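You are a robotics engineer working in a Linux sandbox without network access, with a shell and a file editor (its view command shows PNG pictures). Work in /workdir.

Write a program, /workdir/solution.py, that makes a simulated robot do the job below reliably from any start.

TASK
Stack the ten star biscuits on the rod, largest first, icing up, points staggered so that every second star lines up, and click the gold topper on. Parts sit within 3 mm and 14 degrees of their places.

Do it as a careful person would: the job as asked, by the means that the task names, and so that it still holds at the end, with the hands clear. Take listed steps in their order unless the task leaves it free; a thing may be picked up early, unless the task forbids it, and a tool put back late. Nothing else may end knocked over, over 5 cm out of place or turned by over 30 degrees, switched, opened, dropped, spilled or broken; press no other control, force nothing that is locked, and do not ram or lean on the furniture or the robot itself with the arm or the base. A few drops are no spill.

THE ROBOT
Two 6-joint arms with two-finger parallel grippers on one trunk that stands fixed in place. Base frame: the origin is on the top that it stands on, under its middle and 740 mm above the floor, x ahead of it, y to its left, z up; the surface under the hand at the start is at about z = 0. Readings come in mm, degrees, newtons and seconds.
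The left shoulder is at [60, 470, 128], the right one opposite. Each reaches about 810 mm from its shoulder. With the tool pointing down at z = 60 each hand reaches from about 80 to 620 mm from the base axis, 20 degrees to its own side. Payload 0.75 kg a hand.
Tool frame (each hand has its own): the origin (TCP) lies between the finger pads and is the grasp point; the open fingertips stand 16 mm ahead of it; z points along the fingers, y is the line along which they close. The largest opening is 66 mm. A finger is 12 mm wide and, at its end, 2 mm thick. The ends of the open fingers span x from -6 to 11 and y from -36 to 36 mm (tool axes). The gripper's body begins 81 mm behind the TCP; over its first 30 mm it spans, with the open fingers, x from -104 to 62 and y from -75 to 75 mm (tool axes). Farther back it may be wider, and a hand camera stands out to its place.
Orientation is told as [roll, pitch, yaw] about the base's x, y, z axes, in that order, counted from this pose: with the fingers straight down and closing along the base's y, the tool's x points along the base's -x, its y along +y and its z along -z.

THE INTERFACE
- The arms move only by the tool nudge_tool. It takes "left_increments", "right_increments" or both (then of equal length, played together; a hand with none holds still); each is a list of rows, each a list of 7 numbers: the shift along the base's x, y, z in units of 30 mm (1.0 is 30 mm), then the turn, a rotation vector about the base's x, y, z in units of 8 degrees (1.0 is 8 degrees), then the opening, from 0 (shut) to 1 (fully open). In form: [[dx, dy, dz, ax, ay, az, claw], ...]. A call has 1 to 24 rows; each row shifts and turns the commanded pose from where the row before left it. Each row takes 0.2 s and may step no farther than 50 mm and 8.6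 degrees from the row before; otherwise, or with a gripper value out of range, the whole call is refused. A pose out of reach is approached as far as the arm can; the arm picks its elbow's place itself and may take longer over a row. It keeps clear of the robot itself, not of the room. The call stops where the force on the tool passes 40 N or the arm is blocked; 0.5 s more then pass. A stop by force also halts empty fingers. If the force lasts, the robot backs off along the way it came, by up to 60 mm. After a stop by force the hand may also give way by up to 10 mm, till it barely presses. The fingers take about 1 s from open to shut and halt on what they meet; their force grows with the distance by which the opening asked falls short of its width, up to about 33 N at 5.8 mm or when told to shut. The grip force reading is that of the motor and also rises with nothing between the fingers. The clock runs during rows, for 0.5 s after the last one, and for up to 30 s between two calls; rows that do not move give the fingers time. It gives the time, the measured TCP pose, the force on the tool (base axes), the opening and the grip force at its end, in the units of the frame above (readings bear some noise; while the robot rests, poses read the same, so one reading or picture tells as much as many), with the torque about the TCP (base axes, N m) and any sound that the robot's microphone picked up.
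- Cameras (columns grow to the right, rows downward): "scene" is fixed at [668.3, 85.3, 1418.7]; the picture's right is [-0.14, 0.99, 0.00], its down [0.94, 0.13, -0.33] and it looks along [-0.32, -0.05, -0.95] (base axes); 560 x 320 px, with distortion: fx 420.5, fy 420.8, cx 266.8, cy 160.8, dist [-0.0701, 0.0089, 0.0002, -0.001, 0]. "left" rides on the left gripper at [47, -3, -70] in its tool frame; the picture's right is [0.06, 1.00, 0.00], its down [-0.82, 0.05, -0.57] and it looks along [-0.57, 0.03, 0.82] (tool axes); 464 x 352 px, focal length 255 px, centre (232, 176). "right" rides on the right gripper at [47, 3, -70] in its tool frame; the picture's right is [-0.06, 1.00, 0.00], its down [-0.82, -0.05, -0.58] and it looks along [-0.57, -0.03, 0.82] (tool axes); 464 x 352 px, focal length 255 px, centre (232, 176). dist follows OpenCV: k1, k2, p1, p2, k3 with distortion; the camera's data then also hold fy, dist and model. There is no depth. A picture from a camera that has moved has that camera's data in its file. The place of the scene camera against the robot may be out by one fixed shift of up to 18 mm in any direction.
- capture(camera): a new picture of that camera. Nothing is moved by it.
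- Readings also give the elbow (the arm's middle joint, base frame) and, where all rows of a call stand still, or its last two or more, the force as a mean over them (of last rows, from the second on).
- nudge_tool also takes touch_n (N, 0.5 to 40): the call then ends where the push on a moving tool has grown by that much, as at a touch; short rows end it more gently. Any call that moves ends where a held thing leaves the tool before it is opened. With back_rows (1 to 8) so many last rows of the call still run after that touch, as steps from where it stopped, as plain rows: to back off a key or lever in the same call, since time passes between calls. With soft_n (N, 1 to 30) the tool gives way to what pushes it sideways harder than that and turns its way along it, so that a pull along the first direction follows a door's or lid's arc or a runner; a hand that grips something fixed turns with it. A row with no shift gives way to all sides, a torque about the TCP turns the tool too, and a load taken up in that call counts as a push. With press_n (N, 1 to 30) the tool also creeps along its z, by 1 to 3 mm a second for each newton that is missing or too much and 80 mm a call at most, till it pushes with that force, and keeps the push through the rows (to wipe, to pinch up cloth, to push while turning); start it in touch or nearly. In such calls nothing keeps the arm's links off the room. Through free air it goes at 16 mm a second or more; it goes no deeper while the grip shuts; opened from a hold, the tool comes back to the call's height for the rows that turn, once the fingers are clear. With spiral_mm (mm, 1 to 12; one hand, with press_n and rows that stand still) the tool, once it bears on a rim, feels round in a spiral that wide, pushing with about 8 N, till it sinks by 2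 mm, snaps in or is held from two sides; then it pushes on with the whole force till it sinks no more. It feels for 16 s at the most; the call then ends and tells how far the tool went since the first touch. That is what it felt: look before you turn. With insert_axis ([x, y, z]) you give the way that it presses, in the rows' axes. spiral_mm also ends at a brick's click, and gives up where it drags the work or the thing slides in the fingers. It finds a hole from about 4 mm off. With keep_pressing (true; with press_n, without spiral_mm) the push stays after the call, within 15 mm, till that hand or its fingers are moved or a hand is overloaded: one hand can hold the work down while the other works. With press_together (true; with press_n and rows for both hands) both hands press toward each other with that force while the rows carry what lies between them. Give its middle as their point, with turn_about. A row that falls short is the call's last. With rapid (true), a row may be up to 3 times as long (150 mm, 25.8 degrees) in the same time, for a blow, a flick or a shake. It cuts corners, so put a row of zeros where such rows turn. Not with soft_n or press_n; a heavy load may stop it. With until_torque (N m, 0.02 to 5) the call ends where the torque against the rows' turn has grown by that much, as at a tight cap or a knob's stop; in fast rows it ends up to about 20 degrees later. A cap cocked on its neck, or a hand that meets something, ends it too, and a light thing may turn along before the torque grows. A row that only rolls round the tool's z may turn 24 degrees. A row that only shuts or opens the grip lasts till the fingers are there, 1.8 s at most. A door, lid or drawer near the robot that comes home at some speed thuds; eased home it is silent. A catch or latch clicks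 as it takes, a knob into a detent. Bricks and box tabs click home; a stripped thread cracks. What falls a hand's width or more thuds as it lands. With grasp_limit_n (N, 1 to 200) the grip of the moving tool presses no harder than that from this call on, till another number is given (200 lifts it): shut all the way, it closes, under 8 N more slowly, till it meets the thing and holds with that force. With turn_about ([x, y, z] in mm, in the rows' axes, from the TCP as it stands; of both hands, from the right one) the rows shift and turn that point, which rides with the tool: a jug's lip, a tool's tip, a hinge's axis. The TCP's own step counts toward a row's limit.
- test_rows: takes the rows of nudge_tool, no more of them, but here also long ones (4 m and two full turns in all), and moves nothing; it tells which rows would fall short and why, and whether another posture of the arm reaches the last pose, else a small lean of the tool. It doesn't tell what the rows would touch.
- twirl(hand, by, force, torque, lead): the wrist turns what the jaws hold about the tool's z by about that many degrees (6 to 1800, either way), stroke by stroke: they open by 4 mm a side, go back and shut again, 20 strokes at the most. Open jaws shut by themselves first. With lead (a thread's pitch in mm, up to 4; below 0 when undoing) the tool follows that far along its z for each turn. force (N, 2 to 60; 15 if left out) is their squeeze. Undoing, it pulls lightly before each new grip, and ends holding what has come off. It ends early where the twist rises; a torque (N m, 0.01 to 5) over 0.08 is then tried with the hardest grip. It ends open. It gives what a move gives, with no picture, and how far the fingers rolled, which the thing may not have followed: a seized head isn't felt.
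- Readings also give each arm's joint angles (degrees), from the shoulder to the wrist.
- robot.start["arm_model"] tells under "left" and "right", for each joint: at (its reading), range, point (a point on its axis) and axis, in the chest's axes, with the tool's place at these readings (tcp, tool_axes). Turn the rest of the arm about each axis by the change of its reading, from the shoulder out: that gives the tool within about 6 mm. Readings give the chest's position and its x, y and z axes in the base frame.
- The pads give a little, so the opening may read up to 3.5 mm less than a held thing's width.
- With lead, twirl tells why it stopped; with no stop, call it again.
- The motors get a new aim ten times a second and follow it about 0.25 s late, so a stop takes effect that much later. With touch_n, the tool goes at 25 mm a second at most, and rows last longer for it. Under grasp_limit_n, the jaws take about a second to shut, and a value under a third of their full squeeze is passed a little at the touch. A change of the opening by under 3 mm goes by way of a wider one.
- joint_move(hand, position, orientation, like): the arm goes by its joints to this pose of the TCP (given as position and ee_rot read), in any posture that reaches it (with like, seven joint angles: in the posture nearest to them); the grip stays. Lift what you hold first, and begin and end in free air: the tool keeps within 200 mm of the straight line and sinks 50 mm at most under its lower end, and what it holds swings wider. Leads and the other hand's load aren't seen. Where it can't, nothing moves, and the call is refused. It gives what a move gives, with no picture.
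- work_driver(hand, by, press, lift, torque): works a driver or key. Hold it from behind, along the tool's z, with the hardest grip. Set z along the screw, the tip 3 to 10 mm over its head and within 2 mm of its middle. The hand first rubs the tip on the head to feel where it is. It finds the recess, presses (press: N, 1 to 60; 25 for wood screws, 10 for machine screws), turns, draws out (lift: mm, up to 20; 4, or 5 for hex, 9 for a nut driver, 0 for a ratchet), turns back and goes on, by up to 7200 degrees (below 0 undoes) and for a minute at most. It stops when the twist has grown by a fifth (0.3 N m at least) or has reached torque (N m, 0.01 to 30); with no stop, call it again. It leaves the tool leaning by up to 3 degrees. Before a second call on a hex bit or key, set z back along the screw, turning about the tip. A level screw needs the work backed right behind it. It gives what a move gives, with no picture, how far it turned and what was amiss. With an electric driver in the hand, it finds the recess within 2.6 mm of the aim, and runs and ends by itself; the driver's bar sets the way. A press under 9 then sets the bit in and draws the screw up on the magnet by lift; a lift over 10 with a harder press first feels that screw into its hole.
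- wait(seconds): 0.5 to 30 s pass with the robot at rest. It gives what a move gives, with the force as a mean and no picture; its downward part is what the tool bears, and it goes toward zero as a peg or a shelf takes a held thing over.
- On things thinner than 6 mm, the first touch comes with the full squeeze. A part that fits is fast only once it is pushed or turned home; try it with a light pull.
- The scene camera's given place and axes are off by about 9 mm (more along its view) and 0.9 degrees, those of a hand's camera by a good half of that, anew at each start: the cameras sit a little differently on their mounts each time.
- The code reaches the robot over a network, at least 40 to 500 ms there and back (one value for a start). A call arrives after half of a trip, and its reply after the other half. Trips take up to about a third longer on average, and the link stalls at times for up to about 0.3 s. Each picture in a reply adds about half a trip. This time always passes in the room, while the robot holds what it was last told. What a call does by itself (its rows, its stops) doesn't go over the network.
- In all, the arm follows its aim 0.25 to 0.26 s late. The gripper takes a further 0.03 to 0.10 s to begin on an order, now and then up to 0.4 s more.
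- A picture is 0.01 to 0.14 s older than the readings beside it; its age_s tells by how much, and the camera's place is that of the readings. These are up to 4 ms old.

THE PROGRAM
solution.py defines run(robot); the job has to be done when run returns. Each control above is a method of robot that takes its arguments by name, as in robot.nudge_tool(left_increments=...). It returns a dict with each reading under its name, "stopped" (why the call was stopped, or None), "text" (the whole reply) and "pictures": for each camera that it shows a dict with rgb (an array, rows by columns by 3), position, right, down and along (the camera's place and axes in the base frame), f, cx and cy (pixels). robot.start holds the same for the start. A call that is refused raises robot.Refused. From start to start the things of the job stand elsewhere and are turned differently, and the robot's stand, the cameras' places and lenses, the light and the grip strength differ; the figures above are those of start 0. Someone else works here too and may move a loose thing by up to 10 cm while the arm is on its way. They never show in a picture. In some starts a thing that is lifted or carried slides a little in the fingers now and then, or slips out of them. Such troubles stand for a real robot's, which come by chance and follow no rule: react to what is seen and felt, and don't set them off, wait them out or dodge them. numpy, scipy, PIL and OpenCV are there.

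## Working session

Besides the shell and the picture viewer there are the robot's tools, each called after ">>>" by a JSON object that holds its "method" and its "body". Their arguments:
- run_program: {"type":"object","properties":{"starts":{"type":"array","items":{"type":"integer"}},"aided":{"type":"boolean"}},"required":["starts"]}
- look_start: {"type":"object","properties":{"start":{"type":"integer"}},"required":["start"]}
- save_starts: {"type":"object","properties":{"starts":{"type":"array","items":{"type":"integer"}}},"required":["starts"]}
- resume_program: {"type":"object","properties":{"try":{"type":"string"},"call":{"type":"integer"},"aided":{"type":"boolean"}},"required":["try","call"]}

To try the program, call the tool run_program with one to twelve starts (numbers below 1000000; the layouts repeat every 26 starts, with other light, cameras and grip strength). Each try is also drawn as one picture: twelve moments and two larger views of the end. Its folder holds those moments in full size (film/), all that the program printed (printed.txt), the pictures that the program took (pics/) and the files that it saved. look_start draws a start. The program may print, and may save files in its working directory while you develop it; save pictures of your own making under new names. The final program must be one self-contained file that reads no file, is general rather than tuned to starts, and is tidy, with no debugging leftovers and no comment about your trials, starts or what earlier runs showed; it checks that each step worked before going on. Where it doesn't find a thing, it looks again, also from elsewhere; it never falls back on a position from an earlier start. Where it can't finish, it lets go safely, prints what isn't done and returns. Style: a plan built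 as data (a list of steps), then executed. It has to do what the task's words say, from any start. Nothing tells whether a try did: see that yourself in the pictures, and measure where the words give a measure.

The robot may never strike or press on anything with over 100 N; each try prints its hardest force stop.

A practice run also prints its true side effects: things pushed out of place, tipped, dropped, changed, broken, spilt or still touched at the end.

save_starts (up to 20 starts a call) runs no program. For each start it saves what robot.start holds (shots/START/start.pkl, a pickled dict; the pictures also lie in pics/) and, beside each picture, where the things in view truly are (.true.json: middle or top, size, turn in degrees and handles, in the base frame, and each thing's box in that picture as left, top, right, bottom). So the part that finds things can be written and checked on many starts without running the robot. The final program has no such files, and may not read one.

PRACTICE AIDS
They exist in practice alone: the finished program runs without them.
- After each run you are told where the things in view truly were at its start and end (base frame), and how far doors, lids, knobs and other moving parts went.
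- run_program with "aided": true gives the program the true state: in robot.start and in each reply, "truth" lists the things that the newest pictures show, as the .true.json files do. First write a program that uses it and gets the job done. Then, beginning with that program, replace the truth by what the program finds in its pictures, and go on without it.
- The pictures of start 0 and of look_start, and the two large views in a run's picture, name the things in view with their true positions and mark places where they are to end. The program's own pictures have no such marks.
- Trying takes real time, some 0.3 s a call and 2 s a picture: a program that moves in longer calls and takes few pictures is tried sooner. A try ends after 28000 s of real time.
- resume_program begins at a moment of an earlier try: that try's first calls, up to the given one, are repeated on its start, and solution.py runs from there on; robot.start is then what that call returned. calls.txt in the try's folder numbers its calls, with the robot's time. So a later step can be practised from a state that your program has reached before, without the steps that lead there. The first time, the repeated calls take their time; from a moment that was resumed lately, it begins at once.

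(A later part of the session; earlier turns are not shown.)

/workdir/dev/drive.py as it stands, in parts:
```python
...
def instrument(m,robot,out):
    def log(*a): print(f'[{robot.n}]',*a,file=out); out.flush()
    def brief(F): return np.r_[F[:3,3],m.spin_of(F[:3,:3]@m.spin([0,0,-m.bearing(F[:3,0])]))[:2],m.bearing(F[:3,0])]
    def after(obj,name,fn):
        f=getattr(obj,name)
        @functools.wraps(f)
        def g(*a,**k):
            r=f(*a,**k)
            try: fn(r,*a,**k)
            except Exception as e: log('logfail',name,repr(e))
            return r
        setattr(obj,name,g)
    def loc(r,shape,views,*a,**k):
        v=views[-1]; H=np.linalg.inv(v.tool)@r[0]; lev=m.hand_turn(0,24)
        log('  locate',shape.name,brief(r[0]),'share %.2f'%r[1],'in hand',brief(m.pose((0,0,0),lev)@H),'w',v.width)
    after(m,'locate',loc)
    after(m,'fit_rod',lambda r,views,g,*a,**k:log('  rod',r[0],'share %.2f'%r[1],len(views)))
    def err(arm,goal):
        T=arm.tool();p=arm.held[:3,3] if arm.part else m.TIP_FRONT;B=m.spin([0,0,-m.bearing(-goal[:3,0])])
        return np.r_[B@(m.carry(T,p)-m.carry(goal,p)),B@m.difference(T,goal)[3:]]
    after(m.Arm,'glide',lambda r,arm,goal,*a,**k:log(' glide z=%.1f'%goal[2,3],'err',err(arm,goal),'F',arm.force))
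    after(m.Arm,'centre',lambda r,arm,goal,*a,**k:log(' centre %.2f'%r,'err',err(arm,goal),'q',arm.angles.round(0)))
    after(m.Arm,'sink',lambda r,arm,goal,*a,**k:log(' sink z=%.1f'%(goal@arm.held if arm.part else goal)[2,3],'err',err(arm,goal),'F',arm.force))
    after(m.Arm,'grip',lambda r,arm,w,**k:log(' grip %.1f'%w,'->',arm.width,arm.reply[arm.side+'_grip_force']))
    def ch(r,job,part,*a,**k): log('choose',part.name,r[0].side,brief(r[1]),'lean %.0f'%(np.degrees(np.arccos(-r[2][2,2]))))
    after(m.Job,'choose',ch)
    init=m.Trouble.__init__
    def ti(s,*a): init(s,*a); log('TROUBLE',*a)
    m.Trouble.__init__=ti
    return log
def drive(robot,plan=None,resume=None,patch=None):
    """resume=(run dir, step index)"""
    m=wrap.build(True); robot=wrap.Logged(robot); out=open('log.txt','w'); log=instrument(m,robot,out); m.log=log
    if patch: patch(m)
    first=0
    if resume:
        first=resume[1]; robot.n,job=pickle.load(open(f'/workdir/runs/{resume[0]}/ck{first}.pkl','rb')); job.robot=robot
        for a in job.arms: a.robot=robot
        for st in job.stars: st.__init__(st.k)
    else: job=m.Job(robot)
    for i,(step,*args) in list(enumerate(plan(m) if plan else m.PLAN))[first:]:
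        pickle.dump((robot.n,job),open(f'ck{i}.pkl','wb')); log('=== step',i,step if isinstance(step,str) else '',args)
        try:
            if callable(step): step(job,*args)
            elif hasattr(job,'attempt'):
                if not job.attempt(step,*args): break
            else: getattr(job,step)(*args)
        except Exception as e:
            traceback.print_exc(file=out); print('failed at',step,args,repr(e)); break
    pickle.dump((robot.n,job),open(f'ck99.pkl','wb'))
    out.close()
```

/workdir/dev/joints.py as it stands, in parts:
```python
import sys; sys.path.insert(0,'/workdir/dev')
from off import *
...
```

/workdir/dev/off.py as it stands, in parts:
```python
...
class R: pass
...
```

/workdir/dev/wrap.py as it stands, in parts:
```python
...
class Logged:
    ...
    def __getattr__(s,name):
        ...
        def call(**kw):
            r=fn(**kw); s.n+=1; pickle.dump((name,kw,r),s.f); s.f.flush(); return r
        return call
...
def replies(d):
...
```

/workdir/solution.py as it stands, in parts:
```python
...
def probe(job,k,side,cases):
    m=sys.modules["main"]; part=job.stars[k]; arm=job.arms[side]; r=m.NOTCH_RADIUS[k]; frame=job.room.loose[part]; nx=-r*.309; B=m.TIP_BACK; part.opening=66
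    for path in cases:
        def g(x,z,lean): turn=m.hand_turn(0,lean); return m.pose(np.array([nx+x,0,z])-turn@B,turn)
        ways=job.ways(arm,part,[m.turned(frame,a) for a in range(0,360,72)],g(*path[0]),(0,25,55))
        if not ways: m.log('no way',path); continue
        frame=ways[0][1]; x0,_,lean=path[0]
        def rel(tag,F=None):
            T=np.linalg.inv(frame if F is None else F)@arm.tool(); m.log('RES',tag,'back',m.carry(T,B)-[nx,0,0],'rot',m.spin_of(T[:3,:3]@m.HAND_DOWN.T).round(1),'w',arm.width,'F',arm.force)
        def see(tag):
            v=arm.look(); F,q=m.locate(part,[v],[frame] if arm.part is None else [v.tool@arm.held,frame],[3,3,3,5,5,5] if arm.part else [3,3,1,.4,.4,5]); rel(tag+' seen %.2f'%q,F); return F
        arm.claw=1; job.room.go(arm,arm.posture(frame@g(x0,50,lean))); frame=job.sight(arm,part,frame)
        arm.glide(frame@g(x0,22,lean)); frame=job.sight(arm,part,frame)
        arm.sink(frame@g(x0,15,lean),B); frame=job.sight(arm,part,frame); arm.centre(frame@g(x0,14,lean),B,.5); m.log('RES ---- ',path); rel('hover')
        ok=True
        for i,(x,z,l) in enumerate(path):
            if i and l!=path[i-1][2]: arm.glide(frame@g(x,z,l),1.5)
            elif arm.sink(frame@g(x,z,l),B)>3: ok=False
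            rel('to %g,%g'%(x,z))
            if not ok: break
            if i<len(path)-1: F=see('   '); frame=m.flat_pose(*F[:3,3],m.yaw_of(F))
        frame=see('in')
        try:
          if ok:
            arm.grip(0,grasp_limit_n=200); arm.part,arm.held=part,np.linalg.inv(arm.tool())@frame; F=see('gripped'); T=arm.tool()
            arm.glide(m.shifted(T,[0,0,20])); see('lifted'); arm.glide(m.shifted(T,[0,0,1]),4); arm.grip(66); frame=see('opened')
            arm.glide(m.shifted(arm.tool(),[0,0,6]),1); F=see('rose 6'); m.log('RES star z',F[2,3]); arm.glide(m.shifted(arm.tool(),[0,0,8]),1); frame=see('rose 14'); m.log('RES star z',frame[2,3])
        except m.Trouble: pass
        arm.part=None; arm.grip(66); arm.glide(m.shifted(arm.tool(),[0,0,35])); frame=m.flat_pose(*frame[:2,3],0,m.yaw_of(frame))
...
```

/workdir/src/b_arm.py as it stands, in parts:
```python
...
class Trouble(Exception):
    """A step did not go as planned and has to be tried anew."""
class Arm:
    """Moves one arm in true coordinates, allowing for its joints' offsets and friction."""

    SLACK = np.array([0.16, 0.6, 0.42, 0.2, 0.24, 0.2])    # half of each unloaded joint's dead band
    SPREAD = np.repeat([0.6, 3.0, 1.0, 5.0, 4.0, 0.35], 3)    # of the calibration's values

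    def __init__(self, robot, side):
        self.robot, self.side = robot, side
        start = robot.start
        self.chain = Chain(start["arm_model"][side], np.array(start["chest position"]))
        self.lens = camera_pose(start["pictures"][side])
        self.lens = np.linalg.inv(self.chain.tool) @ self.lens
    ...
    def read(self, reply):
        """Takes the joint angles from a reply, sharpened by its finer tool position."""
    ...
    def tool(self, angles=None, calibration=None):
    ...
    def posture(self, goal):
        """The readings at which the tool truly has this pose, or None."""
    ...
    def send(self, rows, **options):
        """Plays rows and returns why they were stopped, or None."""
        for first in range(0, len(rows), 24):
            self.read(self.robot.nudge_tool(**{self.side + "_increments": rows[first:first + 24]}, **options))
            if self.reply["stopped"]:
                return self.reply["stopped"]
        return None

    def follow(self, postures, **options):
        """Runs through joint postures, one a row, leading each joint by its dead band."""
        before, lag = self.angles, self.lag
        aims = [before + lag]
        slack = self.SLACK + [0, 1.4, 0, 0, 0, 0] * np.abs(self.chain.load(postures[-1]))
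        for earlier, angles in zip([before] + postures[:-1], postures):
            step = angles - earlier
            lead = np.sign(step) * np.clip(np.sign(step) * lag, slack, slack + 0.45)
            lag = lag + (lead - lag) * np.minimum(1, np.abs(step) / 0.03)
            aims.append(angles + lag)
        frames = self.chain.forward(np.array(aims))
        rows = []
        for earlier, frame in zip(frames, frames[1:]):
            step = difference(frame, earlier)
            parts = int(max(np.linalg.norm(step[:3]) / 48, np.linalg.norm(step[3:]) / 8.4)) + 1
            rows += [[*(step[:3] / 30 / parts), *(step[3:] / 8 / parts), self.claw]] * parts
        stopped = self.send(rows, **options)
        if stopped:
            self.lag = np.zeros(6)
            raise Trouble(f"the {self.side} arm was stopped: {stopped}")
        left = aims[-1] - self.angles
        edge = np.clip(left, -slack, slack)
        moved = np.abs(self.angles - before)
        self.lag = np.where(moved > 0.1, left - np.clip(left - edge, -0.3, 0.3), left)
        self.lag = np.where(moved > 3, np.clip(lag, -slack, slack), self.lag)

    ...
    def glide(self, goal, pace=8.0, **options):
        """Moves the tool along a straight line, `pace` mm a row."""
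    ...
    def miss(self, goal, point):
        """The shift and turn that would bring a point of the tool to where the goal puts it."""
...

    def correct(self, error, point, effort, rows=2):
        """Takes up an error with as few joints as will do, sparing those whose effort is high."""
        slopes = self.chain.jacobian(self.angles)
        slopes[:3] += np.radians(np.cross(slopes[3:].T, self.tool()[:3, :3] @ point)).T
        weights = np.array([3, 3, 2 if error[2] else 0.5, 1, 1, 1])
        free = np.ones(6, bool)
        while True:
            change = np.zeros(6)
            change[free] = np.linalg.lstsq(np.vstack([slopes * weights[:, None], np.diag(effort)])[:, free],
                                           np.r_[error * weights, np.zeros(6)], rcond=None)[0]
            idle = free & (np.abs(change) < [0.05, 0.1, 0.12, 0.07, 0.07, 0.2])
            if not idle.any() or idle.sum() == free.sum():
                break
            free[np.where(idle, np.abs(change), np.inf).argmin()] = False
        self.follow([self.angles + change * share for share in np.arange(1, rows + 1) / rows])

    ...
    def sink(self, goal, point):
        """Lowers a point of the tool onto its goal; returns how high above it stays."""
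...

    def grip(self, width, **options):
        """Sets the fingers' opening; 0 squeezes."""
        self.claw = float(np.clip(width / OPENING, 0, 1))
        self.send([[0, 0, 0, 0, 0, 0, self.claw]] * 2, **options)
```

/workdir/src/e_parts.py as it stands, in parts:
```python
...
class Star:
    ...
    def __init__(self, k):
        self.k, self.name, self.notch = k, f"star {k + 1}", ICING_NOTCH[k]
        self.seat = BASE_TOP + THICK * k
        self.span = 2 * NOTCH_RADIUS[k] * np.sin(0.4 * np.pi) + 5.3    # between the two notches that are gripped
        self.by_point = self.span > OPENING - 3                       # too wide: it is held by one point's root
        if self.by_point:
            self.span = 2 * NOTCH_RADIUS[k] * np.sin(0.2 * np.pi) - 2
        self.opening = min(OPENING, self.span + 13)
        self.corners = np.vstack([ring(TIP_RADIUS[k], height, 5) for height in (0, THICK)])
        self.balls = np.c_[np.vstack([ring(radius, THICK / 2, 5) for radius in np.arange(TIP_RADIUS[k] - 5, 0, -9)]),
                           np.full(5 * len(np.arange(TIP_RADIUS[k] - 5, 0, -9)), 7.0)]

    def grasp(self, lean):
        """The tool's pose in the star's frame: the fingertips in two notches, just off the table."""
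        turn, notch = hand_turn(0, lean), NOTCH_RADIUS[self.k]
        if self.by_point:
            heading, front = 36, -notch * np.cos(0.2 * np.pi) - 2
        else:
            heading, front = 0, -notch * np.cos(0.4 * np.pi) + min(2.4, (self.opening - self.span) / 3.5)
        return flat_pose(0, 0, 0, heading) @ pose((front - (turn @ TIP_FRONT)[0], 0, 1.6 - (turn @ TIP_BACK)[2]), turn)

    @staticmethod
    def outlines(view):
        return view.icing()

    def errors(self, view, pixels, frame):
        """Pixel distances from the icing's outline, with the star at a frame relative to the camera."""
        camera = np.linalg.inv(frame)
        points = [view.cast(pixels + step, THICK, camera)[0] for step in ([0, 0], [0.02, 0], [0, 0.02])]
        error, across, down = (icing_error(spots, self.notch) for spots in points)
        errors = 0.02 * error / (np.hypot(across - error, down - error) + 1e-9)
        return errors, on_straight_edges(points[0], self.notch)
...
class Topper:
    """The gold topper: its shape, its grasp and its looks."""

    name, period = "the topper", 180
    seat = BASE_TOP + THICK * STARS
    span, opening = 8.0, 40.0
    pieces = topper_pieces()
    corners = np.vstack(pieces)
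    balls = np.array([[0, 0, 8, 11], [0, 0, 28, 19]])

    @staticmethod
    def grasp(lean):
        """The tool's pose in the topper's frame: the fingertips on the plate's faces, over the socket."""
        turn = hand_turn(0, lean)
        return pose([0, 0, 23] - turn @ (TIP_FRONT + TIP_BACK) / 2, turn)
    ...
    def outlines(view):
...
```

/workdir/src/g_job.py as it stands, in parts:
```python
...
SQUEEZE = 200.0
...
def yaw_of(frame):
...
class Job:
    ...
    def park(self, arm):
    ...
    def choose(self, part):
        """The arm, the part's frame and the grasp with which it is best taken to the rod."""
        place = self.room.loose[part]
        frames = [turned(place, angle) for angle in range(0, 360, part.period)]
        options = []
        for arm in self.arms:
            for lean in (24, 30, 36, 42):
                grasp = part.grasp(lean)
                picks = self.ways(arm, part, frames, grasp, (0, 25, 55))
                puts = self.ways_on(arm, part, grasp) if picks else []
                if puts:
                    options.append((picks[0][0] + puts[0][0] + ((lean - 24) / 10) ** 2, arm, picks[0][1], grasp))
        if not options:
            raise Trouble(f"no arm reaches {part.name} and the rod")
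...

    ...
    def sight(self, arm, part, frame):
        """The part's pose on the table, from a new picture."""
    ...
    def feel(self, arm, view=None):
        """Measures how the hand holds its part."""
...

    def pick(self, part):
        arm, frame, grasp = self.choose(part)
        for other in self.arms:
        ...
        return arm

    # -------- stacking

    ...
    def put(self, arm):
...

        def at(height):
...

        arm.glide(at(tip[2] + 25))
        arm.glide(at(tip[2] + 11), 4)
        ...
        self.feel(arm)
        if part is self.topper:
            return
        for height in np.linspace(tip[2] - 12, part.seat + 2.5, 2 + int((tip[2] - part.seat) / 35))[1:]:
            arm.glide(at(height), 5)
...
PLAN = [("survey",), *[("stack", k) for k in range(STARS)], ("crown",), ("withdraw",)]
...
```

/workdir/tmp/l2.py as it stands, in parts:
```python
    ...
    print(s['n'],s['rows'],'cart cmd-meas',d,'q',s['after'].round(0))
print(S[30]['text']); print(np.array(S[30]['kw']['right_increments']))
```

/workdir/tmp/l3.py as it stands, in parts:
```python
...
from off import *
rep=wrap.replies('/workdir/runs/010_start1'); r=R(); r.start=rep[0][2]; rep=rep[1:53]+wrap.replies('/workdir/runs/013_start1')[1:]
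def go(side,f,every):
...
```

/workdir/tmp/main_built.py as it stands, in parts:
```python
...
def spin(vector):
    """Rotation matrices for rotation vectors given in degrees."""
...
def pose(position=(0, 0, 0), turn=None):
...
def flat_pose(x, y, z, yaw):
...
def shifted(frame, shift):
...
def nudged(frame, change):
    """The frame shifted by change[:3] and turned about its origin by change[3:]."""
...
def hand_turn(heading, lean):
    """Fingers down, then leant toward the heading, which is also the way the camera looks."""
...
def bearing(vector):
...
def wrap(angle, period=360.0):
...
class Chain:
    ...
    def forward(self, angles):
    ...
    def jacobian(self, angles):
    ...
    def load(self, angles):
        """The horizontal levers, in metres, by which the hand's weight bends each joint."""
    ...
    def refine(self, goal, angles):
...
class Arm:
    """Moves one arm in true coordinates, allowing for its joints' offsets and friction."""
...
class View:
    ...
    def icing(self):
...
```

```bash
cd /workdir; python - <<'E'
s=open('solution.py').read()
s=s.replace("if i and l!=path[i-1][2]: arm.glide(frame@g(x,z,l),1.5)","if i and x!=path[i-1][0]: arm.glide(frame@g(x,z,l),1.5)")
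s=s.replace("elif arm.sink(frame@g(x,z,l),B)>3: ok=False","elif arm.sink(frame@g(x,z,l),B)>2.6 and i==0: ok=False")
s=s.replace("            if i<len(path)-1: F=see('   '); frame=m.flat_pose(*F[:3,3],m.yaw_of(F))\n","            if i==0: F=see('   '); frame=m.flat_pose(*F[:3,3],m.yaw_of(F))\n")
a=s.index('C=['); b=s.index('def run')
s=s[:a]+"C=[[(-4,9,l),(-9,7,l),(-9,2,l),(-9,2,l)] for l in (24,24,24,30,30,30)]\n"+s[b:]
s=s.replace("arm.glide(m.shifted(arm.tool(),[0,0,6]),1); F=see('rose 6'); m.log('RES star z',F[2,3]); arm.glide(m.shifted(arm.tool(),[0,0,8]),1); frame=see('rose 14')","arm.glide(m.shifted(arm.tool(),[0,0,14]),1); frame=see('rose 14')").replace("; frame=see('opened')","")
open('solution.py','w').write(s)
E
```

```text
(no output)
```

>>> {"method": "resume_program", "body": {"try": "010_start1", "call": 52}}

```text
start 1: the program ran to its end; ended at 302 s after 137 calls; force stops 2, the hardest at 40 N; side effects: st star0 is still touched; picture: runs/019_start1/film.png
truly, at the start (base frame, mm): biscuit tree stand middle [263.0, 5.0, 77.0], turned 15.0 degrees; iced star biscuit middle [304.0, -345.0, 6.0], turned 157.0 degrees; iced star biscuit middle [212.0, 190.0, 6.0], turned -32.0 degrees; iced star biscuit middle [488.0, 380.0, 6.0], turned 16.0 degrees; iced star biscuit middle [490.0, -117.0, 6.0], turned 128.0 degrees; iced star biscuit middle [289.0, 383.0, 6.0], turned -109.0 degrees; iced star biscuit middle [101.0, -31.0, 6.0], turned 10.0 degrees; iced star biscuit middle [447.0, 87.0, 6.0], turned 127.0 degrees; iced star biscuit middle [170.0, -178.0, 6.0], turned 68.0 degrees; iced star biscuit middle [430.0, 272.0, 6.0], turned -100.0 degrees; iced star biscuit middle [344.0, 244.0, 6.0], turned 4.0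 degrees; star topper middle [-30.0, 93.0, 23.0], turned -89.0 degrees
truly, at the end (base frame, mm): biscuit tree stand middle [263.0, 5.0, 77.0], turned 15.0 degrees; iced star biscuit middle [310.0, -338.0, 6.0], turned 155.0 degrees; iced star biscuit middle [212.0, 190.0, 6.0], turned -32.0 degrees; iced star biscuit middle [488.0, 380.0, 6.0], turned 16.0 degrees; iced star biscuit middle [490.0, -117.0, 6.0], turned 128.0 degrees; iced star biscuit middle [289.0, 383.0, 6.0], turned -109.0 degrees; iced star biscuit middle [101.0, -31.0, 6.0], turned 10.0 degrees; iced star biscuit middle [447.0, 87.0, 6.0], turned 127.0 degrees; iced star biscuit middle [170.0, -178.0, 6.0], turned 68.0 degrees; iced star biscuit middle [430.0, 272.0, 6.0], turned -100.0 degrees; iced star biscuit middle [344.0, 244.0, 6.0], turned 4.0 degrees; star topper middle [-30.0, 93.0, 23.0], turned -89.0 degrees
failed at <function probe at 0x7f641de3a840> [0, 1, [[(-4, 9, 24), (-9, 7, 24), (-9, 2, 24), (-9, 2, 24)], [(-4, 9, 24), (-9, 7, 24), (-9, 2, 24), (-9, 2, 24)], [(-4, 9, 24), (-9, 7, 24), (-9, 2, 24), (-9, 2, 24)], [(-4, 9, 30), (-9, 7, 30), (-9, 2, 30), (-9, 2, 30)], [(-4, 9, 30), (-9, 7, 30), (-9, 2, 30), (-9, 2, 30)], [(-4, 9, 30), (-9, 7, 30), (-9, 2, 30), (-9, 2, 30)]]] Trouble('the right arm was stopped: stopped in row 5 (right hand): the force on the tool passed its limit at 40 N (the readings are from after the stop); the commanded pose is now the measured one')
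```

```bash
cd /workdir; grep -E 'RES|no way|TROUBLE|Error' runs/019_start1/log.txt | cut -c1-115
```

```text
[60] RES ----  [(-4, 9, 24), (-9, 7, 24), (-9, 2, 24), (-9, 2, 24)]
[60] RES hover back [-3.81  0.31 13.53] rot [  0.2 -22.8  -0.1] w 65.9 F [-6.7 -2.9  3.7]
[61] RES to -4,9 back [-1.19 -0.48  9.87] rot [  0.2 -22.5   0.1] w 65.9 F [-8.4 -4.9  4.6]
[62] RES     seen 1.00 back [-1.92 -0.68 10.12] rot [  0.1 -22.1   0.1] w 65.9 F [-8.4 -4.9  4.6]
[63] RES to -9,7 back [-6.82  0.81  8.13] rot [ -0.1 -24.3   0.3] w 65.9 F [10.4  3.5 -3.1]
[64] RES to -9,2 back [-6.11  0.83  7.05] rot [  0.  -24.7   0.1] w 65.9 F [-11.4  -4.3  24.7]
[65] RES to -9,2 back [-6.08  0.8   6.94] rot [  0.  -24.7   0.1] w 65.9 F [-15.   -6.5  32.8]
[66] RES in seen 1.00 back [-6.67 -0.01  7.15] rot [ -0.  -24.3   0.5] w 65.9 F [-15.   -6.5  32.8]
[68] RES gripped seen 1.00 back [-6.86 -0.    7.42] rot [ -0.  -24.4   0.4] w 65.0 F [-5.2 -2.8  3.9]
[70] RES lifted seen 1.00 back [-6.46  0.    7.73] rot [ -0.1 -27.4   0.4] w 64.3 F [  2.3   0.8 -11.1]
[74] RES rose 14 seen 1.00 back [-3.23 -0.61 26.34] rot [ -0.2 -25.2   0.3] w 66.2 F [  2.8   0.2 -12.1]
[74] RES star z 0.24623041449303426
[86] RES ----  [(-4, 9, 24), (-9, 7, 24), (-9, 2, 24), (-9, 2, 24)]
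[86] RES hover back [-3.89  0.52 15.06] rot [ -0.3 -22.5  -0.2] w 66.2 F [-4.9 -3.6 -1.3]
[87] RES to -4,9 back [-1.13  0.86 10.52] rot [ -0.1 -22.1  -0.2] w 66.2 F [-9.1 -2.5  0.8]
[88] RES     seen 1.00 back [-0.94  0.73 10.9 ] rot [ -0.2 -21.8  -0.5] w 66.2 F [-9.1 -2.5  0.8]
[89] RES to -9,7 back [-7.   -0.06  9.31] rot [  0.2 -24.4   0.1] w 66.2 F [ 9.6  5.2 -4.5]
[90] RES to -9,2 back [-4.68 -0.6   7.28] rot [  0.1 -24.3  -0.2] w 66.2 F [-12.9  -7.8  12.2]
[91] RES to -9,2 back [-4.57 -0.47  7.02] rot [  0.2 -24.2  -0.2] w 66.2 F [-1.4 -2.3 17. ]
[92] RES in seen 1.00 back [-7.11 -0.02  7.08] rot [  0.2 -23.8  -0.4] w 66.2 F [-1.4 -2.3 17. ]
[94] RES gripped seen 1.00 back [-7.24 -0.07  6.89] rot [  0.3 -23.9  -0.4] w 65.0 F [-1.  -5.7 29.2]
[96] RES lifted seen 1.00 back [-6.83 -0.22  7.42] rot [  1.2 -24.4  -1.1] w 64.6 F [ 1.9  2.2 -9.8]
[100] RES rose 14 seen 1.00 back [-6.36 -0.62 21.63] rot [ -0.  -24.   -0.9] w 65.9 F [  1.4  -0.3 -10.7]
[100] RES star z 0.19207114268097714
[110] RES ----  [(-4, 9, 24), (-9, 7, 24), (-9, 2, 24), (-9, 2, 24)]
[110] RES hover back [-4.47 -0.21 15.07] rot [  0.3 -22.5   0.1] w 65.9 F [-6.7 -1.9 -0.3]
[111] RES to -4,9 back [-3.51 -0.43  9.82] rot [  0.3 -21.9  -0.1] w 65.9 F [-6.9 -5.1  1.6]
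[112] RES     seen 1.00 back [-3.26 -0.98  9.98] rot [  0.  -21.6   0. ] w 65.9 F [-6.9 -5.1  1.6]
[113] RES to -9,7 back [-7.38  0.37  9.88] rot [  0.1 -24.4   0.2] w 65.9 F [10.3  4.2 -3.5]
[114] RES to -9,2 back [-4.39 -0.9   7.43] rot [  0.  -24.3  -0.1] w 65.9 F [-12.1  -7.7  10.7]
[115] RES to -9,2 back [-4.09 -0.64  7.06] rot [  0.1 -24.4  -0.2] w 65.9 F [ 0.8 -2.5 25. ]
[116] RES in seen 1.00 back [-6.22 -0.03  7.5 ] rot [ -0.  -24.1  -0.4] w 65.9 F [ 0.8 -2.5 25. ]
[118] RES gripped seen 1.00 back [-6.43 -0.01  7.52] rot [ -0.  -24.1  -0.1] w 64.5 F [-7.4 -3.8 25.2]
[120] RES lifted seen 1.00 back [-5.76  0.02  8.2 ] rot [ -0.2 -27.6   0.5] w 63.9 F [  1.5  -0.1 -11.3]
[124] RES rose 14 seen 1.00 back [-6.16 -0.57 23.08] rot [ -0.2 -24.2   0.1] w 65.9 F [  1.8   0.9 -11.2]
[124] RES star z 0.4723593011577426
[133] RES ----  [(-4, 9, 30), (-9, 7, 30), (-9, 2, 30), (-9, 2, 30)]
[133] RES hover back [-4.41 -0.12 15.83] rot [ -1.1 -29.5  -0.3] w 65.9 F [-3.4 -6.1  1.5]
[134] RES to -4,9 back [-3.94  0.11  9.44] rot [ -2.  -29.5  -0. ] w 65.9 F [-7.2 -6.6  4.9]
[135] RES     seen 1.00 back [-3.88  0.5   8.87] rot [ -2.3 -29.3   0.1] w 65.9 F [-7.2 -6.6  4.9]
[136] RES to -9,7 back [-8.06 -0.32  7.79] rot [  0.1 -30.2  -0. ] w 65.9 F [ 7.   9.7 -4.2]
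[137] RES to -9,2 back [-8.69  0.62  5.61] rot [ -0.4 -30.6   0.9] w 65.9 F [-9.7 -9.8 15.6]
[138] RES to -9,2 back [-8.72  0.73  5.2 ] rot [ -0.7 -30.7   1.1] w 66.0 F [-13.2 -11.4  25.3]
[139] RES in seen 1.00 back [-5.76  0.17  5.39] rot [ -1.2 -30.6   0.9] w 66.0 F [-13.2 -11.4  25.3]
[141] RES gripped seen 1.00 back [-5.88  0.07  5.34] rot [ -1.3 -30.4   0.8] w 65.3 F [-12.9 -11.3  23.5]
[143] RES lifted seen 1.00 back [-5.19  0.22  6.48] rot [ -3.  -30.4   2.6] w 64.8 F [  1.1  -1.4 -10.3]
[147] RES rose 14 seen 1.00 back [-5.69  0.76 19.09] rot [ -1.3 -30.5   1.8] w 66.0 F [  0.6  -0.4 -10.5]
[147] RES star z 0.9287591714957721
[159] RES ----  [(-4, 9, 30), (-9, 7, 30), (-9, 2, 30), (-9, 2, 30)]
[159] RES hover back [-3.9  -0.32 13.9 ] rot [ -1.4 -29.9  -0.1] w 66.0 F [-4.3 -6.6  1.3]
[160] RES to -4,9 back [-3.96  0.69  8.64] rot [ -1.8 -29.9   0.6] w 66.0 F [-6.5 -6.4  6. ]
[161] RES     seen 1.00 back [-3.84  0.61  8.58] rot [ -2.2 -29.8   0.6] w 66.0 F [-6.5 -6.4  6. ]
[162] RES to -9,7 back [-8.21  0.52  7.38] rot [  0.2 -30.   -0.1] w 66.0 F [ 7.6  8.3 -4.6]
[163] RES to -9,2 back [-8.27  1.69  6.21] rot [ -0.  -30.3   0.5] w 66.0 F [-9.1 -9.6 18.7]
[164] RES to -9,2 back [-8.43  1.84  5.8 ] rot [ -0.3 -30.3   0.8] w 66.0 F [-8.9 -8.9 22.9]
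[165] RES in seen 1.00 back [-5.86  0.17  5.93] rot [ -0.6 -30.2   1.2] w 66.0 F [-8.9 -8.9 22.9]
[167] RES gripped seen 1.00 back [-6.03  0.13  5.87] rot [ -0.8 -30.2   1.1] w 65.2 F [-10.5 -11.3  22.5]
[169] RES lifted seen 1.00 back [-5.81  0.1   6.12] rot [ -1.1 -31.4   1. ] w 64.8 F [  0.4   0.3 -10.4]
[173] RES rose 14 seen 1.00 back [-5.34  0.49 19.34] rot [ -0.9 -30.2   0.9] w 65.7 F [ 0.6  0.7 -9.7]
[173] RES star z 0.48220959905799093
[184] RES ----  [(-4, 9, 30), (-9, 7, 30), (-9, 2, 30), (-9, 2, 30)]
[184] RES hover back [-4.09 -0.46 14.43] rot [ -1.4 -29.8  -0.6] w 65.7 F [-2.  -1.5  0.9]
[185] RES to -4,9 back [-4.03  2.33 10.94] rot [ -1.7 -29.9   0.5] w 65.7 F [-8.5 -6.1  8.3]
[186] RES     seen 1.00 back [-3.96  2.6  10.86] rot [ -2.  -29.8   0.5] w 65.7 F [-8.5 -6.1  8.3]
[187] RES to -9,7 back [-6.    3.06 11.9 ] rot [  0.6 -30.4   0.9] w 65.7 F [8.6 6.2 5.3]
[188] RES to -9,2 back [-6.72  3.01 11.05] rot [  0.5 -30.9   2.1] w 65.7 F [-3.  -9.2 32.3]
[189] TROUBLE the right arm was stopped: stopped in row 5 (right hand): the force on the tool passed its limit at 4
```

```bash
cd /workdir; python - <<'E'
s=open('solution.py').read()
a=s.index("            arm.grip(0,grasp_limit_n=200)"); b=s.index("; arm.grip(66)\n")
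s=s[:a]+'''            arm.grip(0,grasp_limit_n=force); arm.part,arm.held=part,np.linalg.inv(arm.tool())@frame; F=see('gripped'); T=arm.tool()
            arm.glide(m.shifted(T,[0,0,12])); see('lifted')
            for rep in range(2):
                arm.send([[0,0,dz,0,0,0,0] for dz in (.5,1,1,.5,-.5,-1,-1,-.5)*3]); arm.robot.wait(seconds=25); see('shaken')
            arm.glide(m.shifted(T,[0,0,1]),4)'''+s[b:]
s=s.replace("for path in cases:","for force,path in cases:").replace("m.log('RES ---- ',path); rel('hover')","m.log('RES ---- ',force,path[0])").replace("B)>2.6 and","B)>1.8 and")
s=s.replace("            rel('to %g,%g'%(x,z))\n","").replace("F=see('   '); frame","F=see('entry'); frame")
a=s.index('C=['); b=s.index('def run')
s=s[:a]+"C=[(f,[(x,8.5,l),(x-3.5,6.5,l),(x-3.5,1,l),(x-3.5,1,l)]) for f,l,x in ((200,30,-3.5),(10,30,-3.5),(200,36,-3),(10,36,-3),(200,42,-2.5),(10,42,-2.5),(200,48,-2))]\n"+s[b:]
open('solution.py','w').write(s)
E
```

```text
(no output)
```

>>> {"method": "resume_program", "body": {"try": "010_start1", "call": 52}}

```text
start 1: the program ran to its end; ended at 357 s after 111 calls; force stops 2, the hardest at 40 N; side effects: st star0 is still touched; picture: runs/020_start1/film.png
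truly, at the start (base frame, mm): biscuit tree stand middle [263.0, 5.0, 77.0], turned 15.0 degrees; iced star biscuit middle [304.0, -345.0, 6.0], turned 157.0 degrees; iced star biscuit middle [212.0, 190.0, 6.0], turned -32.0 degrees; iced star biscuit middle [488.0, 380.0, 6.0], turned 16.0 degrees; iced star biscuit middle [490.0, -117.0, 6.0], turned 128.0 degrees; iced star biscuit middle [289.0, 383.0, 6.0], turned -109.0 degrees; iced star biscuit middle [101.0, -31.0, 6.0], turned 10.0 degrees; iced star biscuit middle [447.0, 87.0, 6.0], turned 127.0 degrees; iced star biscuit middle [170.0, -178.0, 6.0], turned 68.0 degrees; iced star biscuit middle [430.0, 272.0, 6.0], turned -100.0 degrees; iced star biscuit middle [344.0, 244.0, 6.0], turned 4.0 degrees; star topper middle [-30.0, 93.0, 23.0], turned -89.0 degrees
truly, at the end (base frame, mm): biscuit tree stand middle [263.0, 5.0, 77.0], turned 15.0 degrees; iced star biscuit middle [304.0, -342.0, 55.0], turned 157.0 degrees; iced star biscuit middle [212.0, 190.0, 6.0], turned -32.0 degrees; iced star biscuit middle [488.0, 380.0, 6.0], turned 16.0 degrees; iced star biscuit middle [490.0, -117.0, 6.0], turned 128.0 degrees; iced star biscuit middle [289.0, 383.0, 6.0], turned -109.0 degrees; iced star biscuit middle [101.0, -31.0, 6.0], turned 10.0 degrees; iced star biscuit middle [447.0, 87.0, 6.0], turned 127.0 degrees; iced star biscuit middle [170.0, -178.0, 6.0], turned 68.0 degrees; iced star biscuit middle [430.0, 272.0, 6.0], turned -100.0 degrees; iced star biscuit middle [344.0, 244.0, 6.0], turned 4.0 degrees; star topper middle [-30.0, 93.0, 23.0], turned -89.0 degrees
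failed at <function probe at 0x7f9c5cc3e840> [0, 1, [(200, [(-3.5, 8.5, 30), (-7.0, 6.5, 30), (-7.0, 1, 30), (-7.0, 1, 30)]), (10, [(-3.5, 8.5, 30), (-7.0, 6.5, 30), (-7.0, 1, 30), (-7.0, 1, 30)]), (200, [(-3, 8.5, 36), (-6.5, 6.5, 36), (-6.5, 1, 36), (-6.5, 1, 36)]), (10, [(-3, 8.5, 36), (-6.5, 6.5, 36), (-6.5, 1, 36), (-6.5, 1, 36)]), (200, [(-2.5, 8.5, 42), (-6.0, 6.5, 42), (-6.0, 1, 42), (-6.0, 1, 42)]), (10, [(-2.5, 8.5, 42), (-6.0, 6.5, 42), (-6.0, 1, 42), (-6.0, 1, 42)]), (200, [(-2, 8.5, 48), (-5.5, 6.5, 48), (-5.5, 1, 48), (-5.5, 1, 48)])]] Trouble('star 1 is not where it was')
```

```bash
cd /workdir; grep -E 'RES|no way|TROUBLE|Error' runs/020_start1/log.txt | grep -v 'rose 14'| cut -c1-115
```

```text
[58] RES ----  200 (-3.5, 8.5, 30)
[60] RES in seen 1.00 back [-3.57  1.94 11.04] rot [ -1.4 -29.9   0.8] w 65.9 F [-7.1 -6.4 15.3]
[76] RES ----  10 (-3.5, 8.5, 30)
[78] RES in seen 1.00 back [-3.25  2.05 10.96] rot [ -2.  -29.9   0.4] w 65.9 F [-6.8 -7.3  9.7]
[87] RES ----  200 (-3, 8.5, 36)
[89] RES entry seen 1.00 back [-3.21  0.48  8.87] rot [ -2.  -35.8   0.4] w 65.9 F [-5.5 -6.1  4.1]
[93] RES in seen 1.00 back [-4.64  0.13  5.31] rot [ -0.7 -36.6   1.1] w 66.0 F [-10.5  -8.9  29.2]
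[95] RES gripped seen 1.00 back [-4.74  0.03  5.26] rot [ -0.7 -36.7   1.1] w 65.7 F [-10.1  -9.7  28.9]
[97] RES lifted seen 1.00 back [-4.83  0.08  5.46] rot [ -1.1 -36.8   1. ] w 65.4 F [  0.3  -0.1 -10.3]
[100] RES shaken seen 1.00 back [-4.85  0.12  5.77] rot [ -1.2 -37.9   1. ] w 65.4 F [-0.7  1.7  5.5]
[103] RES shaken seen 1.00 back [-4.58  0.18  6.04] rot [ -1.3 -39.4   1.1] w 65.4 F [1.5 0.7 5.6]
[104] TROUBLE the right arm was stopped: stopped in row 5 (right hand): the force on the tool passed its limit at 4
[115] RES ----  10 (-3, 8.5, 36)
[117] RES in seen 1.00 back [-2.83  2.57 10.88] rot [ -2.1 -35.9   0.9] w 66.0 F [-6.4 -8.8  8.6]
[130] RES ----  200 (-2.5, 8.5, 42)
[132] RES in seen 1.00 back [-1.98  1.81 11.3 ] rot [ -1.9 -41.7   0.4] w 66.0 F [-6.8 -6.   6.7]
[142] RES ----  10 (-2.5, 8.5, 42)
[144] RES entry seen 1.00 back [-2.6   0.24  8.25] rot [ -2.1 -41.5   0. ] w 66.0 F [-5.  -6.2  5.1]
[148] RES in seen 0.95 back [-3.6   0.02  3.64] rot [ -1.  -42.7   0.7] w 66.1 F [ -6.5 -12.3  22.2]
[150] RES gripped seen 0.95 back [-3.56 -0.12  3.47] rot [ -1.2 -42.7   0.4] w 66.0 F [ -5.7 -10.8  20. ]
[152] RES lifted seen 0.95 back [-4.1  -0.02  3.78] rot [ -1.4 -43.2   0.5] w 66.0 F [ 1.1 -1.6 -9.8]
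[155] RES shaken seen 0.95 back [-3.03 -0.11  3.8 ] rot [ -1.3 -44.8   0.6] w 66.0 F [0.1 2.5 5.5]
[158] RES shaken seen 0.95 back [-3.18 -0.    3.95] rot [ -1.3 -45.4   0.6] w 66.0 F [-0.5  1.2  4.9]
[159] TROUBLE the right arm was stopped: stopped in row 5 (right hand): the force on the tool passed its limit at 4
[163] TROUBLE star 1 is not where it was
```

```bash
cd /workdir
python - <<'E'
p='/workdir/dev/drive.py'; s=open(p).read()
s=s.replace("    init=m.Trouble.__init__","""    fol=m.Arm.follow; rec=open('follow.pkl','wb')
    def follow(arm,postures,**k):
        b,l=arm.angles.copy(),arm.lag.copy(); fol(arm,postures,**k)
        rows=robot.last.get(arm.side+'_increments'); pickle.dump(dict(n=robot.n,side=arm.side,before=b,lag=l,path=np.array(postures),after=arm.angles,lag2=arm.lag,F=arm.force,load=arm.chain.load(b),held=bool(arm.part)),rec); rec.flush()
    m.Arm.follow=follow
    init=m.Trouble.__init__""")
open(p,'w').write(s)
p='/workdir/dev/wrap.py'; s=open(p).read()
s=s.replace("r=fn(**kw); s.n+=1;","r=fn(**kw); s.n+=1; s.last=kw;")
open(p,'w').write(s)
E
cat > tmp/l4.py <<'E'
import sys; sys.path.insert(0,'/workdir/dev')
from joints import *
# per joint: command change vs joint change, for small calls, by direction history
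D=[]
for run in ('016_start1','018_start1','019_start1','020_start1'):
    rep=wrap.replies('/workdir/runs/010_start1'); r=R(); r.start=rep[0][2]; a=m.Arm(r,'right'); a.read(rep[52][2]); last=np.zeros(6)
    for name,kw,x in wrap.replies('/workdir/runs/'+run)[1:]:
        if name!='nudge_tool': continue
        C=a.chain.forward(a.angles); q=a.angles.copy(); b=a.angles
        for row in kw['right_increments']: C=m.nudged(C,np.r_[np.array(row[:3])*30,np.array(row[3:6])*8]); q=a.chain.refine(C,q)
        a.read(x); D.append((q-b,a.angles-b,last.copy(),a.force[2],len(kw['right_increments']),a.chain.forward(a.angles)[2,3]))
        last=np.where(np.abs(q-b)>.05,q-b,last)
for j in range(6):
    c=np.array([d[0][j] for d in D]); g=np.array([d[1][j] for d in D]); l=np.array([d[2][j] for d in D]); ok=np.array([d[3]<9 and d[5]>30 for d in D])
    print('joint',j+1,'idle std %.2f'%np.std(g[ok&(np.abs(c)<.02)]))
    for rev in (0,1):
        out=[]
        for lo,hi in ((.03,.2),(.2,.4),(.4,.6),(.6,.8),(.8,1.2),(1.2,2),(2,3),(3,8)):
            s=ok&(np.abs(c)>lo)&(np.abs(c)<=hi)&((c*l<0)==rev)&(np.abs(l)>.4)
            if s.sum()>2: e=(np.abs(c)-g*np.sign(c))[s]; out.append('%.1f:%.2f(%.2f)n%d'%(np.abs(c[s]).mean(),e.mean(),e.std(),s.sum()))
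        print('   ','rev' if rev else 'same',*out)
E
python tmp/l4.py
```

```text
joint 1 idle std 0.13
    same 0.1:-0.07(0.09)n7 0.5:-0.05(0.10)n3
    rev 0.2:0.14(0.04)n4 0.3:0.17(0.15)n15 0.5:0.23(0.11)n14 0.9:0.25(0.17)n4
joint 2 idle std 0.33
    same 0.5:-0.18(0.17)n4 0.7:-1.09(1.48)n3 0.9:0.01(0.09)n9 1.7:0.02(0.15)n25 2.5:-0.05(0.09)n5 5.1:0.18(0.54)n18
    rev 2.5:1.82(0.82)n6 5.7:2.32(0.77)n47
joint 3 idle std 0.13
    same 0.5:-0.05(0.14)n5 1.0:-0.09(0.49)n5 1.8:0.17(0.31)n9 2.5:-0.22(0.65)n17 3.7:0.03(0.45)n10
    rev 1.0:0.77(0.16)n17 1.5:0.76(0.31)n17 2.5:0.67(0.34)n13 4.9:1.60(1.24)n14
joint 4 idle std 0.28
    same 0.1:0.09(0.57)n4 0.3:-0.56(0.49)n4 0.5:-0.07(0.45)n4 0.9:-0.20(0.26)n3 1.7:-0.15(0.31)n8 2.5:-0.01(0.22)n16 3.6:0.07(0.17)n3
    rev 0.3:0.13(0.29)n10 0.5:0.20(0.59)n12 0.7:0.22(0.16)n5 1.5:0.09(0.46)n13 2.2:-0.17(0.53)n8 4.7:-0.03(0.27)n10
joint 5 idle std 0.18
    same 0.1:-0.28(0.27)n3 0.3:-0.15(0.21)n22 0.4:-0.25(0.26)n12 0.7:0.28(0.40)n3 1.6:0.04(0.09)n4 2.5:-0.05(0.10)n4 5.5:-0.04(0.44)n19
    rev 0.3:0.15(0.27)n6 0.5:0.31(0.18)n8 0.7:0.32(0.30)n6 1.0:0.06(0.16)n4 1.8:0.64(0.12)n3 2.4:0.41(0.20)n4 5.4:0.59(1.05)n26
joint 6 idle std 0.38
    same 0.3:-0.40(0.63)n6 1.5:-0.28(0.29)n5 2.2:-0.07(0.51)n3 4.5:0.09(0.35)n21
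    rev 0.1:-0.51(0.44)n3 1.0:-0.59(0.91)n3 1.6:0.32(0.59)n15 2.3:0.36(0.57)n9 5.3:0.39(0.57)n11
```

```bash
cd /workdir; python - <<'E'
p='src/b_arm.py'; s=open(p).read()
s=s.replace("[0.16, 0.6, 0.42, 0.2, 0.24, 0.2]","[0.13, 0.6, 0.4, 0.1, 0.2, 0.17]")
s=s.replace("""            lag = lag + (lead - lag) * np.minimum(1, np.abs(step) / 0.03)
""","""            share = np.minimum(1, np.abs(step) / 0.02)
            lag = share * lead + (1 - share) * 0.7 * lag
""")
a=s.index('    def correct(self'); b=s.index('    def grip(self')
s=s[:a]+'''    def slopes(self, point):
        """How a point of the tool shifts and turns for each degree of each joint."""
        slopes = self.chain.jacobian(self.angles)
        slopes[:3] += np.radians(np.cross(slopes[3:].T, self.tool()[:3, :3] @ point)).T
        return slopes

    def fall(self, point):
        """The way a point of the tool goes for each mm that the shoulder alone lowers it."""
        way = self.slopes(point)[:3, 1]
        return way / -way[2]

    def plunge(self, goal, point, depth):
        """Lowers a point by the shoulder alone, the steadiest move; returns how far below its goal it gets."""
        drop = depth - self.miss(goal, point)[2]
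        if drop > 0.3:
            change = np.array([0, drop / -self.slopes(point)[2, 1], 0, 0, 0, 0])
            self.follow([self.angles + change * share for share in np.linspace(0, 1, 3 + int(drop / 2))[1:]])
        return self.miss(goal, point)[2]

    def centre(self, goal, point, within, tries=12):
        """Corrects with the waist and wrist until a plunge would take a point through its goal."""
        for attempt in range(tries):
            error = self.miss(goal, point)
            error[:3] += self.fall(point) * error[2]
            if np.hypot(*error[:2]) < within * (1 + attempt / tries):
                return
            slopes = self.slopes(point)
            slopes[:3] += np.outer(self.fall(point), slopes[2])
            weights = np.array([3, 3, 0, 0.5, 0.5, 0.5])
            effort = np.diag([2.0, 1e3, 1e3, 1.0, 1.0, 1.5])
            change = np.linalg.lstsq(np.vstack([slopes * weights[:, None], effort]),
                                     np.r_[error * weights, np.zeros(6)], rcond=None)[0]
            change[np.abs(change) < 0.035] = 0
            self.follow([self.angles + change * share for share in (0.5, 1.0, 1.0)])

    def hover(self, goal, point, gap):
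        """Comes down to where a point of the tool is a plunge of `gap` above its goal."""
        for _ in range(3):
            above = -self.miss(goal, point)[2]
            if above < gap + 1.2:
                return
            if above < gap + 7:
                self.plunge(goal, point, -gap)
            else:
                self.glide(shifted(goal, self.fall(point) * -(gap + 3)), 5)

'''+s[b:]
open(p,'w').write(s)

p='src/e_parts.py'; s=open(p).read()
a=s.index("        self.by_point = "); b=s.index("        self.opening = min")
s=s[:a]+'''        self.tight = self.span > OPENING - 3    # the fingers go in with their corners first and wedge
        self.leans = (36,) if self.tight else (24, 30, 36, 42)
'''+s[b:]
a=s.index("    def grasp(self, lean):\n        \"\"\"The tool's pose in the star's"); b=s.index("    @staticmethod\n    def outlines(view):\n        return view.icing()")
s=s[:a]+'''    def grasp(self, lean, entering=False):
        """The tool's pose in the star's frame: the fingertips in two notches, or just entering them."""
        turn = hand_turn(0, lean)
        if self.tight:
            behind = 3.0 if entering else 6.5
        else:
            behind = (turn @ (TIP_FRONT - TIP_BACK))[0] - min(2.4, (self.opening - self.span) / 3)
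        x = -NOTCH_RADIUS[self.k] * np.cos(0.4 * np.pi) - behind
        return pose([x, 0, THICK - 1 if entering else 1.8] - turn @ TIP_BACK, turn)

'''+s[b:]
s=s.replace("    span, opening = 8.0, 40.0\n","    span, opening, tight, leans = 8.0, 40.0, False, (24, 30, 36, 42)\n")
open(p,'w').write(s)

p='src/g_job.py'; s=open(p).read()
s=s.replace("for lean in (24, 30, 36, 42):","for lean in part.leans:").replace("arm, picks[0][1], grasp))","arm, picks[0][1], lean))")
a=s.index("    def pick(self"); b=s.index("    # -------- stacking")
s=s[:a]+'''    def enter(self, arm, star, frame, lean):
        """Brings the fingertips down into two notches of a star, anew where they land on it."""
        gate, drift = star.grasp(lean, entering=True), np.zeros(3)
        for _ in range(12):
            arm.glide(shifted(frame @ gate, [0, 0, 14]))
            frame = self.sight(arm, star, frame)
            arm.hover(frame @ gate, TIP_BACK, 3.5)
            if star.k < 2:
                frame = self.sight(arm, star, frame)
            arm.centre(shifted(frame @ gate, -drift), TIP_BACK, max(0.5, (star.opening - star.span) / 7))
            if any(arm.plunge(frame @ gate, TIP_BACK, 3.0) > 1.5 for _ in range(2)):
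                break
            drift += arm.miss(frame @ gate, TIP_BACK)[:3] * [-0.4, -0.4, 0]
        else:
            raise Trouble(f"the fingers keep landing on {star.name}")
        goal = frame @ star.grasp(lean)
        if star.tight:
            arm.glide(shifted(goal, [0, 0, 4.7]), 1.5)
            depth = arm.plunge(goal, TIP_BACK, 0)
            if depth < -4.2:
                depth = arm.plunge(goal, TIP_BACK, -1.5)
        else:
            arm.glide(shifted(goal, [0, 0, 1.5]), 2.5)
            depth = arm.plunge(goal, TIP_BACK, 0)
        return frame

    def pick(self, part):
        arm, frame, lean = self.choose(part)
        for other in self.arms:
            if other is not arm:
                self.park(other)
        arm.claw = 1.0
        self.room.go(arm, arm.posture(shifted(frame @ part.grasp(lean), [0, 0, 55])))
        frame = self.sight(arm, part, frame)
        arm.claw = part.opening / OPENING
        frame = self.enter(arm, part, frame, lean)
        arm.grip(0, grasp_limit_n=SQUEEZE)
        arm.part, arm.held = part, np.linalg.inv(arm.tool()) @ frame
        del self.room.loose[part]
        arm.glide(shifted(arm.tool(), [0, 0, 45]))
        self.feel(arm)
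        return arm

'''+s[b:]
a=s.index("        arm.glide(at(tip[2] + 25))"); b=s.index("        if part is self.topper:\n            return")
s=s[:a]+'''        for attempt in range(6):
            arm.glide(at(tip[2] + 18))
            self.feel(arm)
            hole = arm.held[:3, 3]
            arm.hover(at(tip[2]), hole, 3.5)
            arm.centre(at(tip[2]), hole, 0.55)
            if arm.plunge(at(tip[2]), hole, 4.0) > 1 and arm.plunge(at(tip[2]), hole, 7.0) > 4.5:
                break
            self.feel(arm)
        else:
            raise Trouble(f"{part.name} does not go onto the rod")
        self.feel(arm)
'''+s[b:]
s=s.replace("np.linspace(tip[2] - 12, part.seat","np.linspace(tip[2] - 7, part.seat")
open(p,'w').write(s)

p='dev/drive.py'; s=open(p).read()
a=s.index("    after(m.Arm,'centre'"); b=s.index("    after(m.Arm,'grip'")
s=s[:a]+'''    def err2(arm,goal,p):
        B=m.spin([0,0,-m.bearing(-goal[:3,0])]); e=-arm.miss(goal,p); return np.r_[B@e[:3],B@e[3:]].round(1)
    after(m.Arm,'centre',lambda r,arm,goal,p,*a,**k:log(' centre','err',err2(arm,goal,p),'q',arm.angles.round(0)))
    after(m.Arm,'plunge',lambda r,arm,goal,p,d:log(' plunge %.1f'%d,'err',err2(arm,goal,p),'F',arm.force))
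'''+s[b:]
s=s.replace("'lean %.0f'%(np.degrees(np.arccos(-r[2][2,2])))","'lean',r[2]")
s=s.replace("'err',err(arm,goal),'F'","'err',err(arm,goal).round(1),'F'")
s=s.replace("log('  locate',shape.name,brief(r[0]),'share %.2f'%r[1],'in hand',brief(m.pose((0,0,0),lev)@H),'w',v.width)","log('  locate',shape.name,brief(r[0]).round(1),'%.2f'%r[1],'in hand',brief(m.pose((0,0,0),lev)@H).round(1),'w',v.width)")
open(p,'w').write(s)
E
cat > solution.py <<'E'
import sys; sys.path.insert(0,'/workdir/dev')
import drive, numpy as np
def run(robot): drive.drive(robot,lambda m:m.PLAN[:4],('010_start1',1),patch=None)
E
cat > dev/lg.sh <<'E'
#!/bin/sh
# lg.sh RUN [from [to]] : compact log
grep -v '^ *\(File\|~\|\^\)' /workdir/runs/$1*/log.txt | sed 's/  */ /g; s/\[ /[/g; s/ \]/]/g' | awk -v a=${2:-0} -v b=${3:-99999} '{n=substr($1,2)+0; if (substr($1,1,1)!="[" || (n>=a && n<=b)) print}' | cut -c1-150
E
chmod +x dev/lg.sh
```

```text
(no output)
```

>>> {"method": "resume_program", "body": {"try": "010_start1", "call": 52}}

```text
start 1: the program ran to its end; ended at 202 s after 72 calls; force stops 0; side effects: st star0 is still touched; picture: runs/021_start1/film.png
truly, at the start (base frame, mm): biscuit tree stand middle [263.0, 5.0, 77.0], turned 15.0 degrees; iced star biscuit middle [304.0, -345.0, 6.0], turned 157.0 degrees; iced star biscuit middle [212.0, 190.0, 6.0], turned -32.0 degrees; iced star biscuit middle [488.0, 380.0, 6.0], turned 16.0 degrees; iced star biscuit middle [490.0, -117.0, 6.0], turned 128.0 degrees; iced star biscuit middle [289.0, 383.0, 6.0], turned -109.0 degrees; iced star biscuit middle [101.0, -31.0, 6.0], turned 10.0 degrees; iced star biscuit middle [447.0, 87.0, 6.0], turned 127.0 degrees; iced star biscuit middle [170.0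, -178.0, 6.0], turned 68.0 degrees; iced star biscuit middle [430.0, 272.0, 6.0], turned -100.0 degrees; iced star biscuit middle [344.0, 244.0, 6.0], turned 4.0 degrees; star topper middle [-30.0, 93.0, 23.0], turned -89.0 degrees
truly, at the end (base frame, mm): biscuit tree stand middle [263.0, 5.0, 77.0], turned 15.0 degrees; iced star biscuit middle [270.0, 6.0, 159.0], turned -102.0 degrees; iced star biscuit middle [212.0, 190.0, 6.0], turned -32.0 degrees; iced star biscuit middle [488.0, 380.0, 6.0], turned 16.0 degrees; iced star biscuit middle [490.0, -117.0, 6.0], turned 128.0 degrees; iced star biscuit middle [289.0, 383.0, 6.0], turned -109.0 degrees; iced star biscuit middle [101.0, -31.0, 6.0], turned 10.0 degrees; iced star biscuit middle [447.0, 87.0, 6.0], turned 127.0 degrees; iced star biscuit middle [170.0, -178.0, 6.0], turned 68.0 degrees; iced star biscuit middle [430.0, 272.0, 6.0], turned -100.0 degrees; iced star biscuit middle [344.0, 244.0, 6.0], turned 4.0 degrees; star topper middle [-30.0, 93.0, 23.0], turned -89.0 degrees
failed at stack [0] Trouble('star 1 does not go onto the rod')
```

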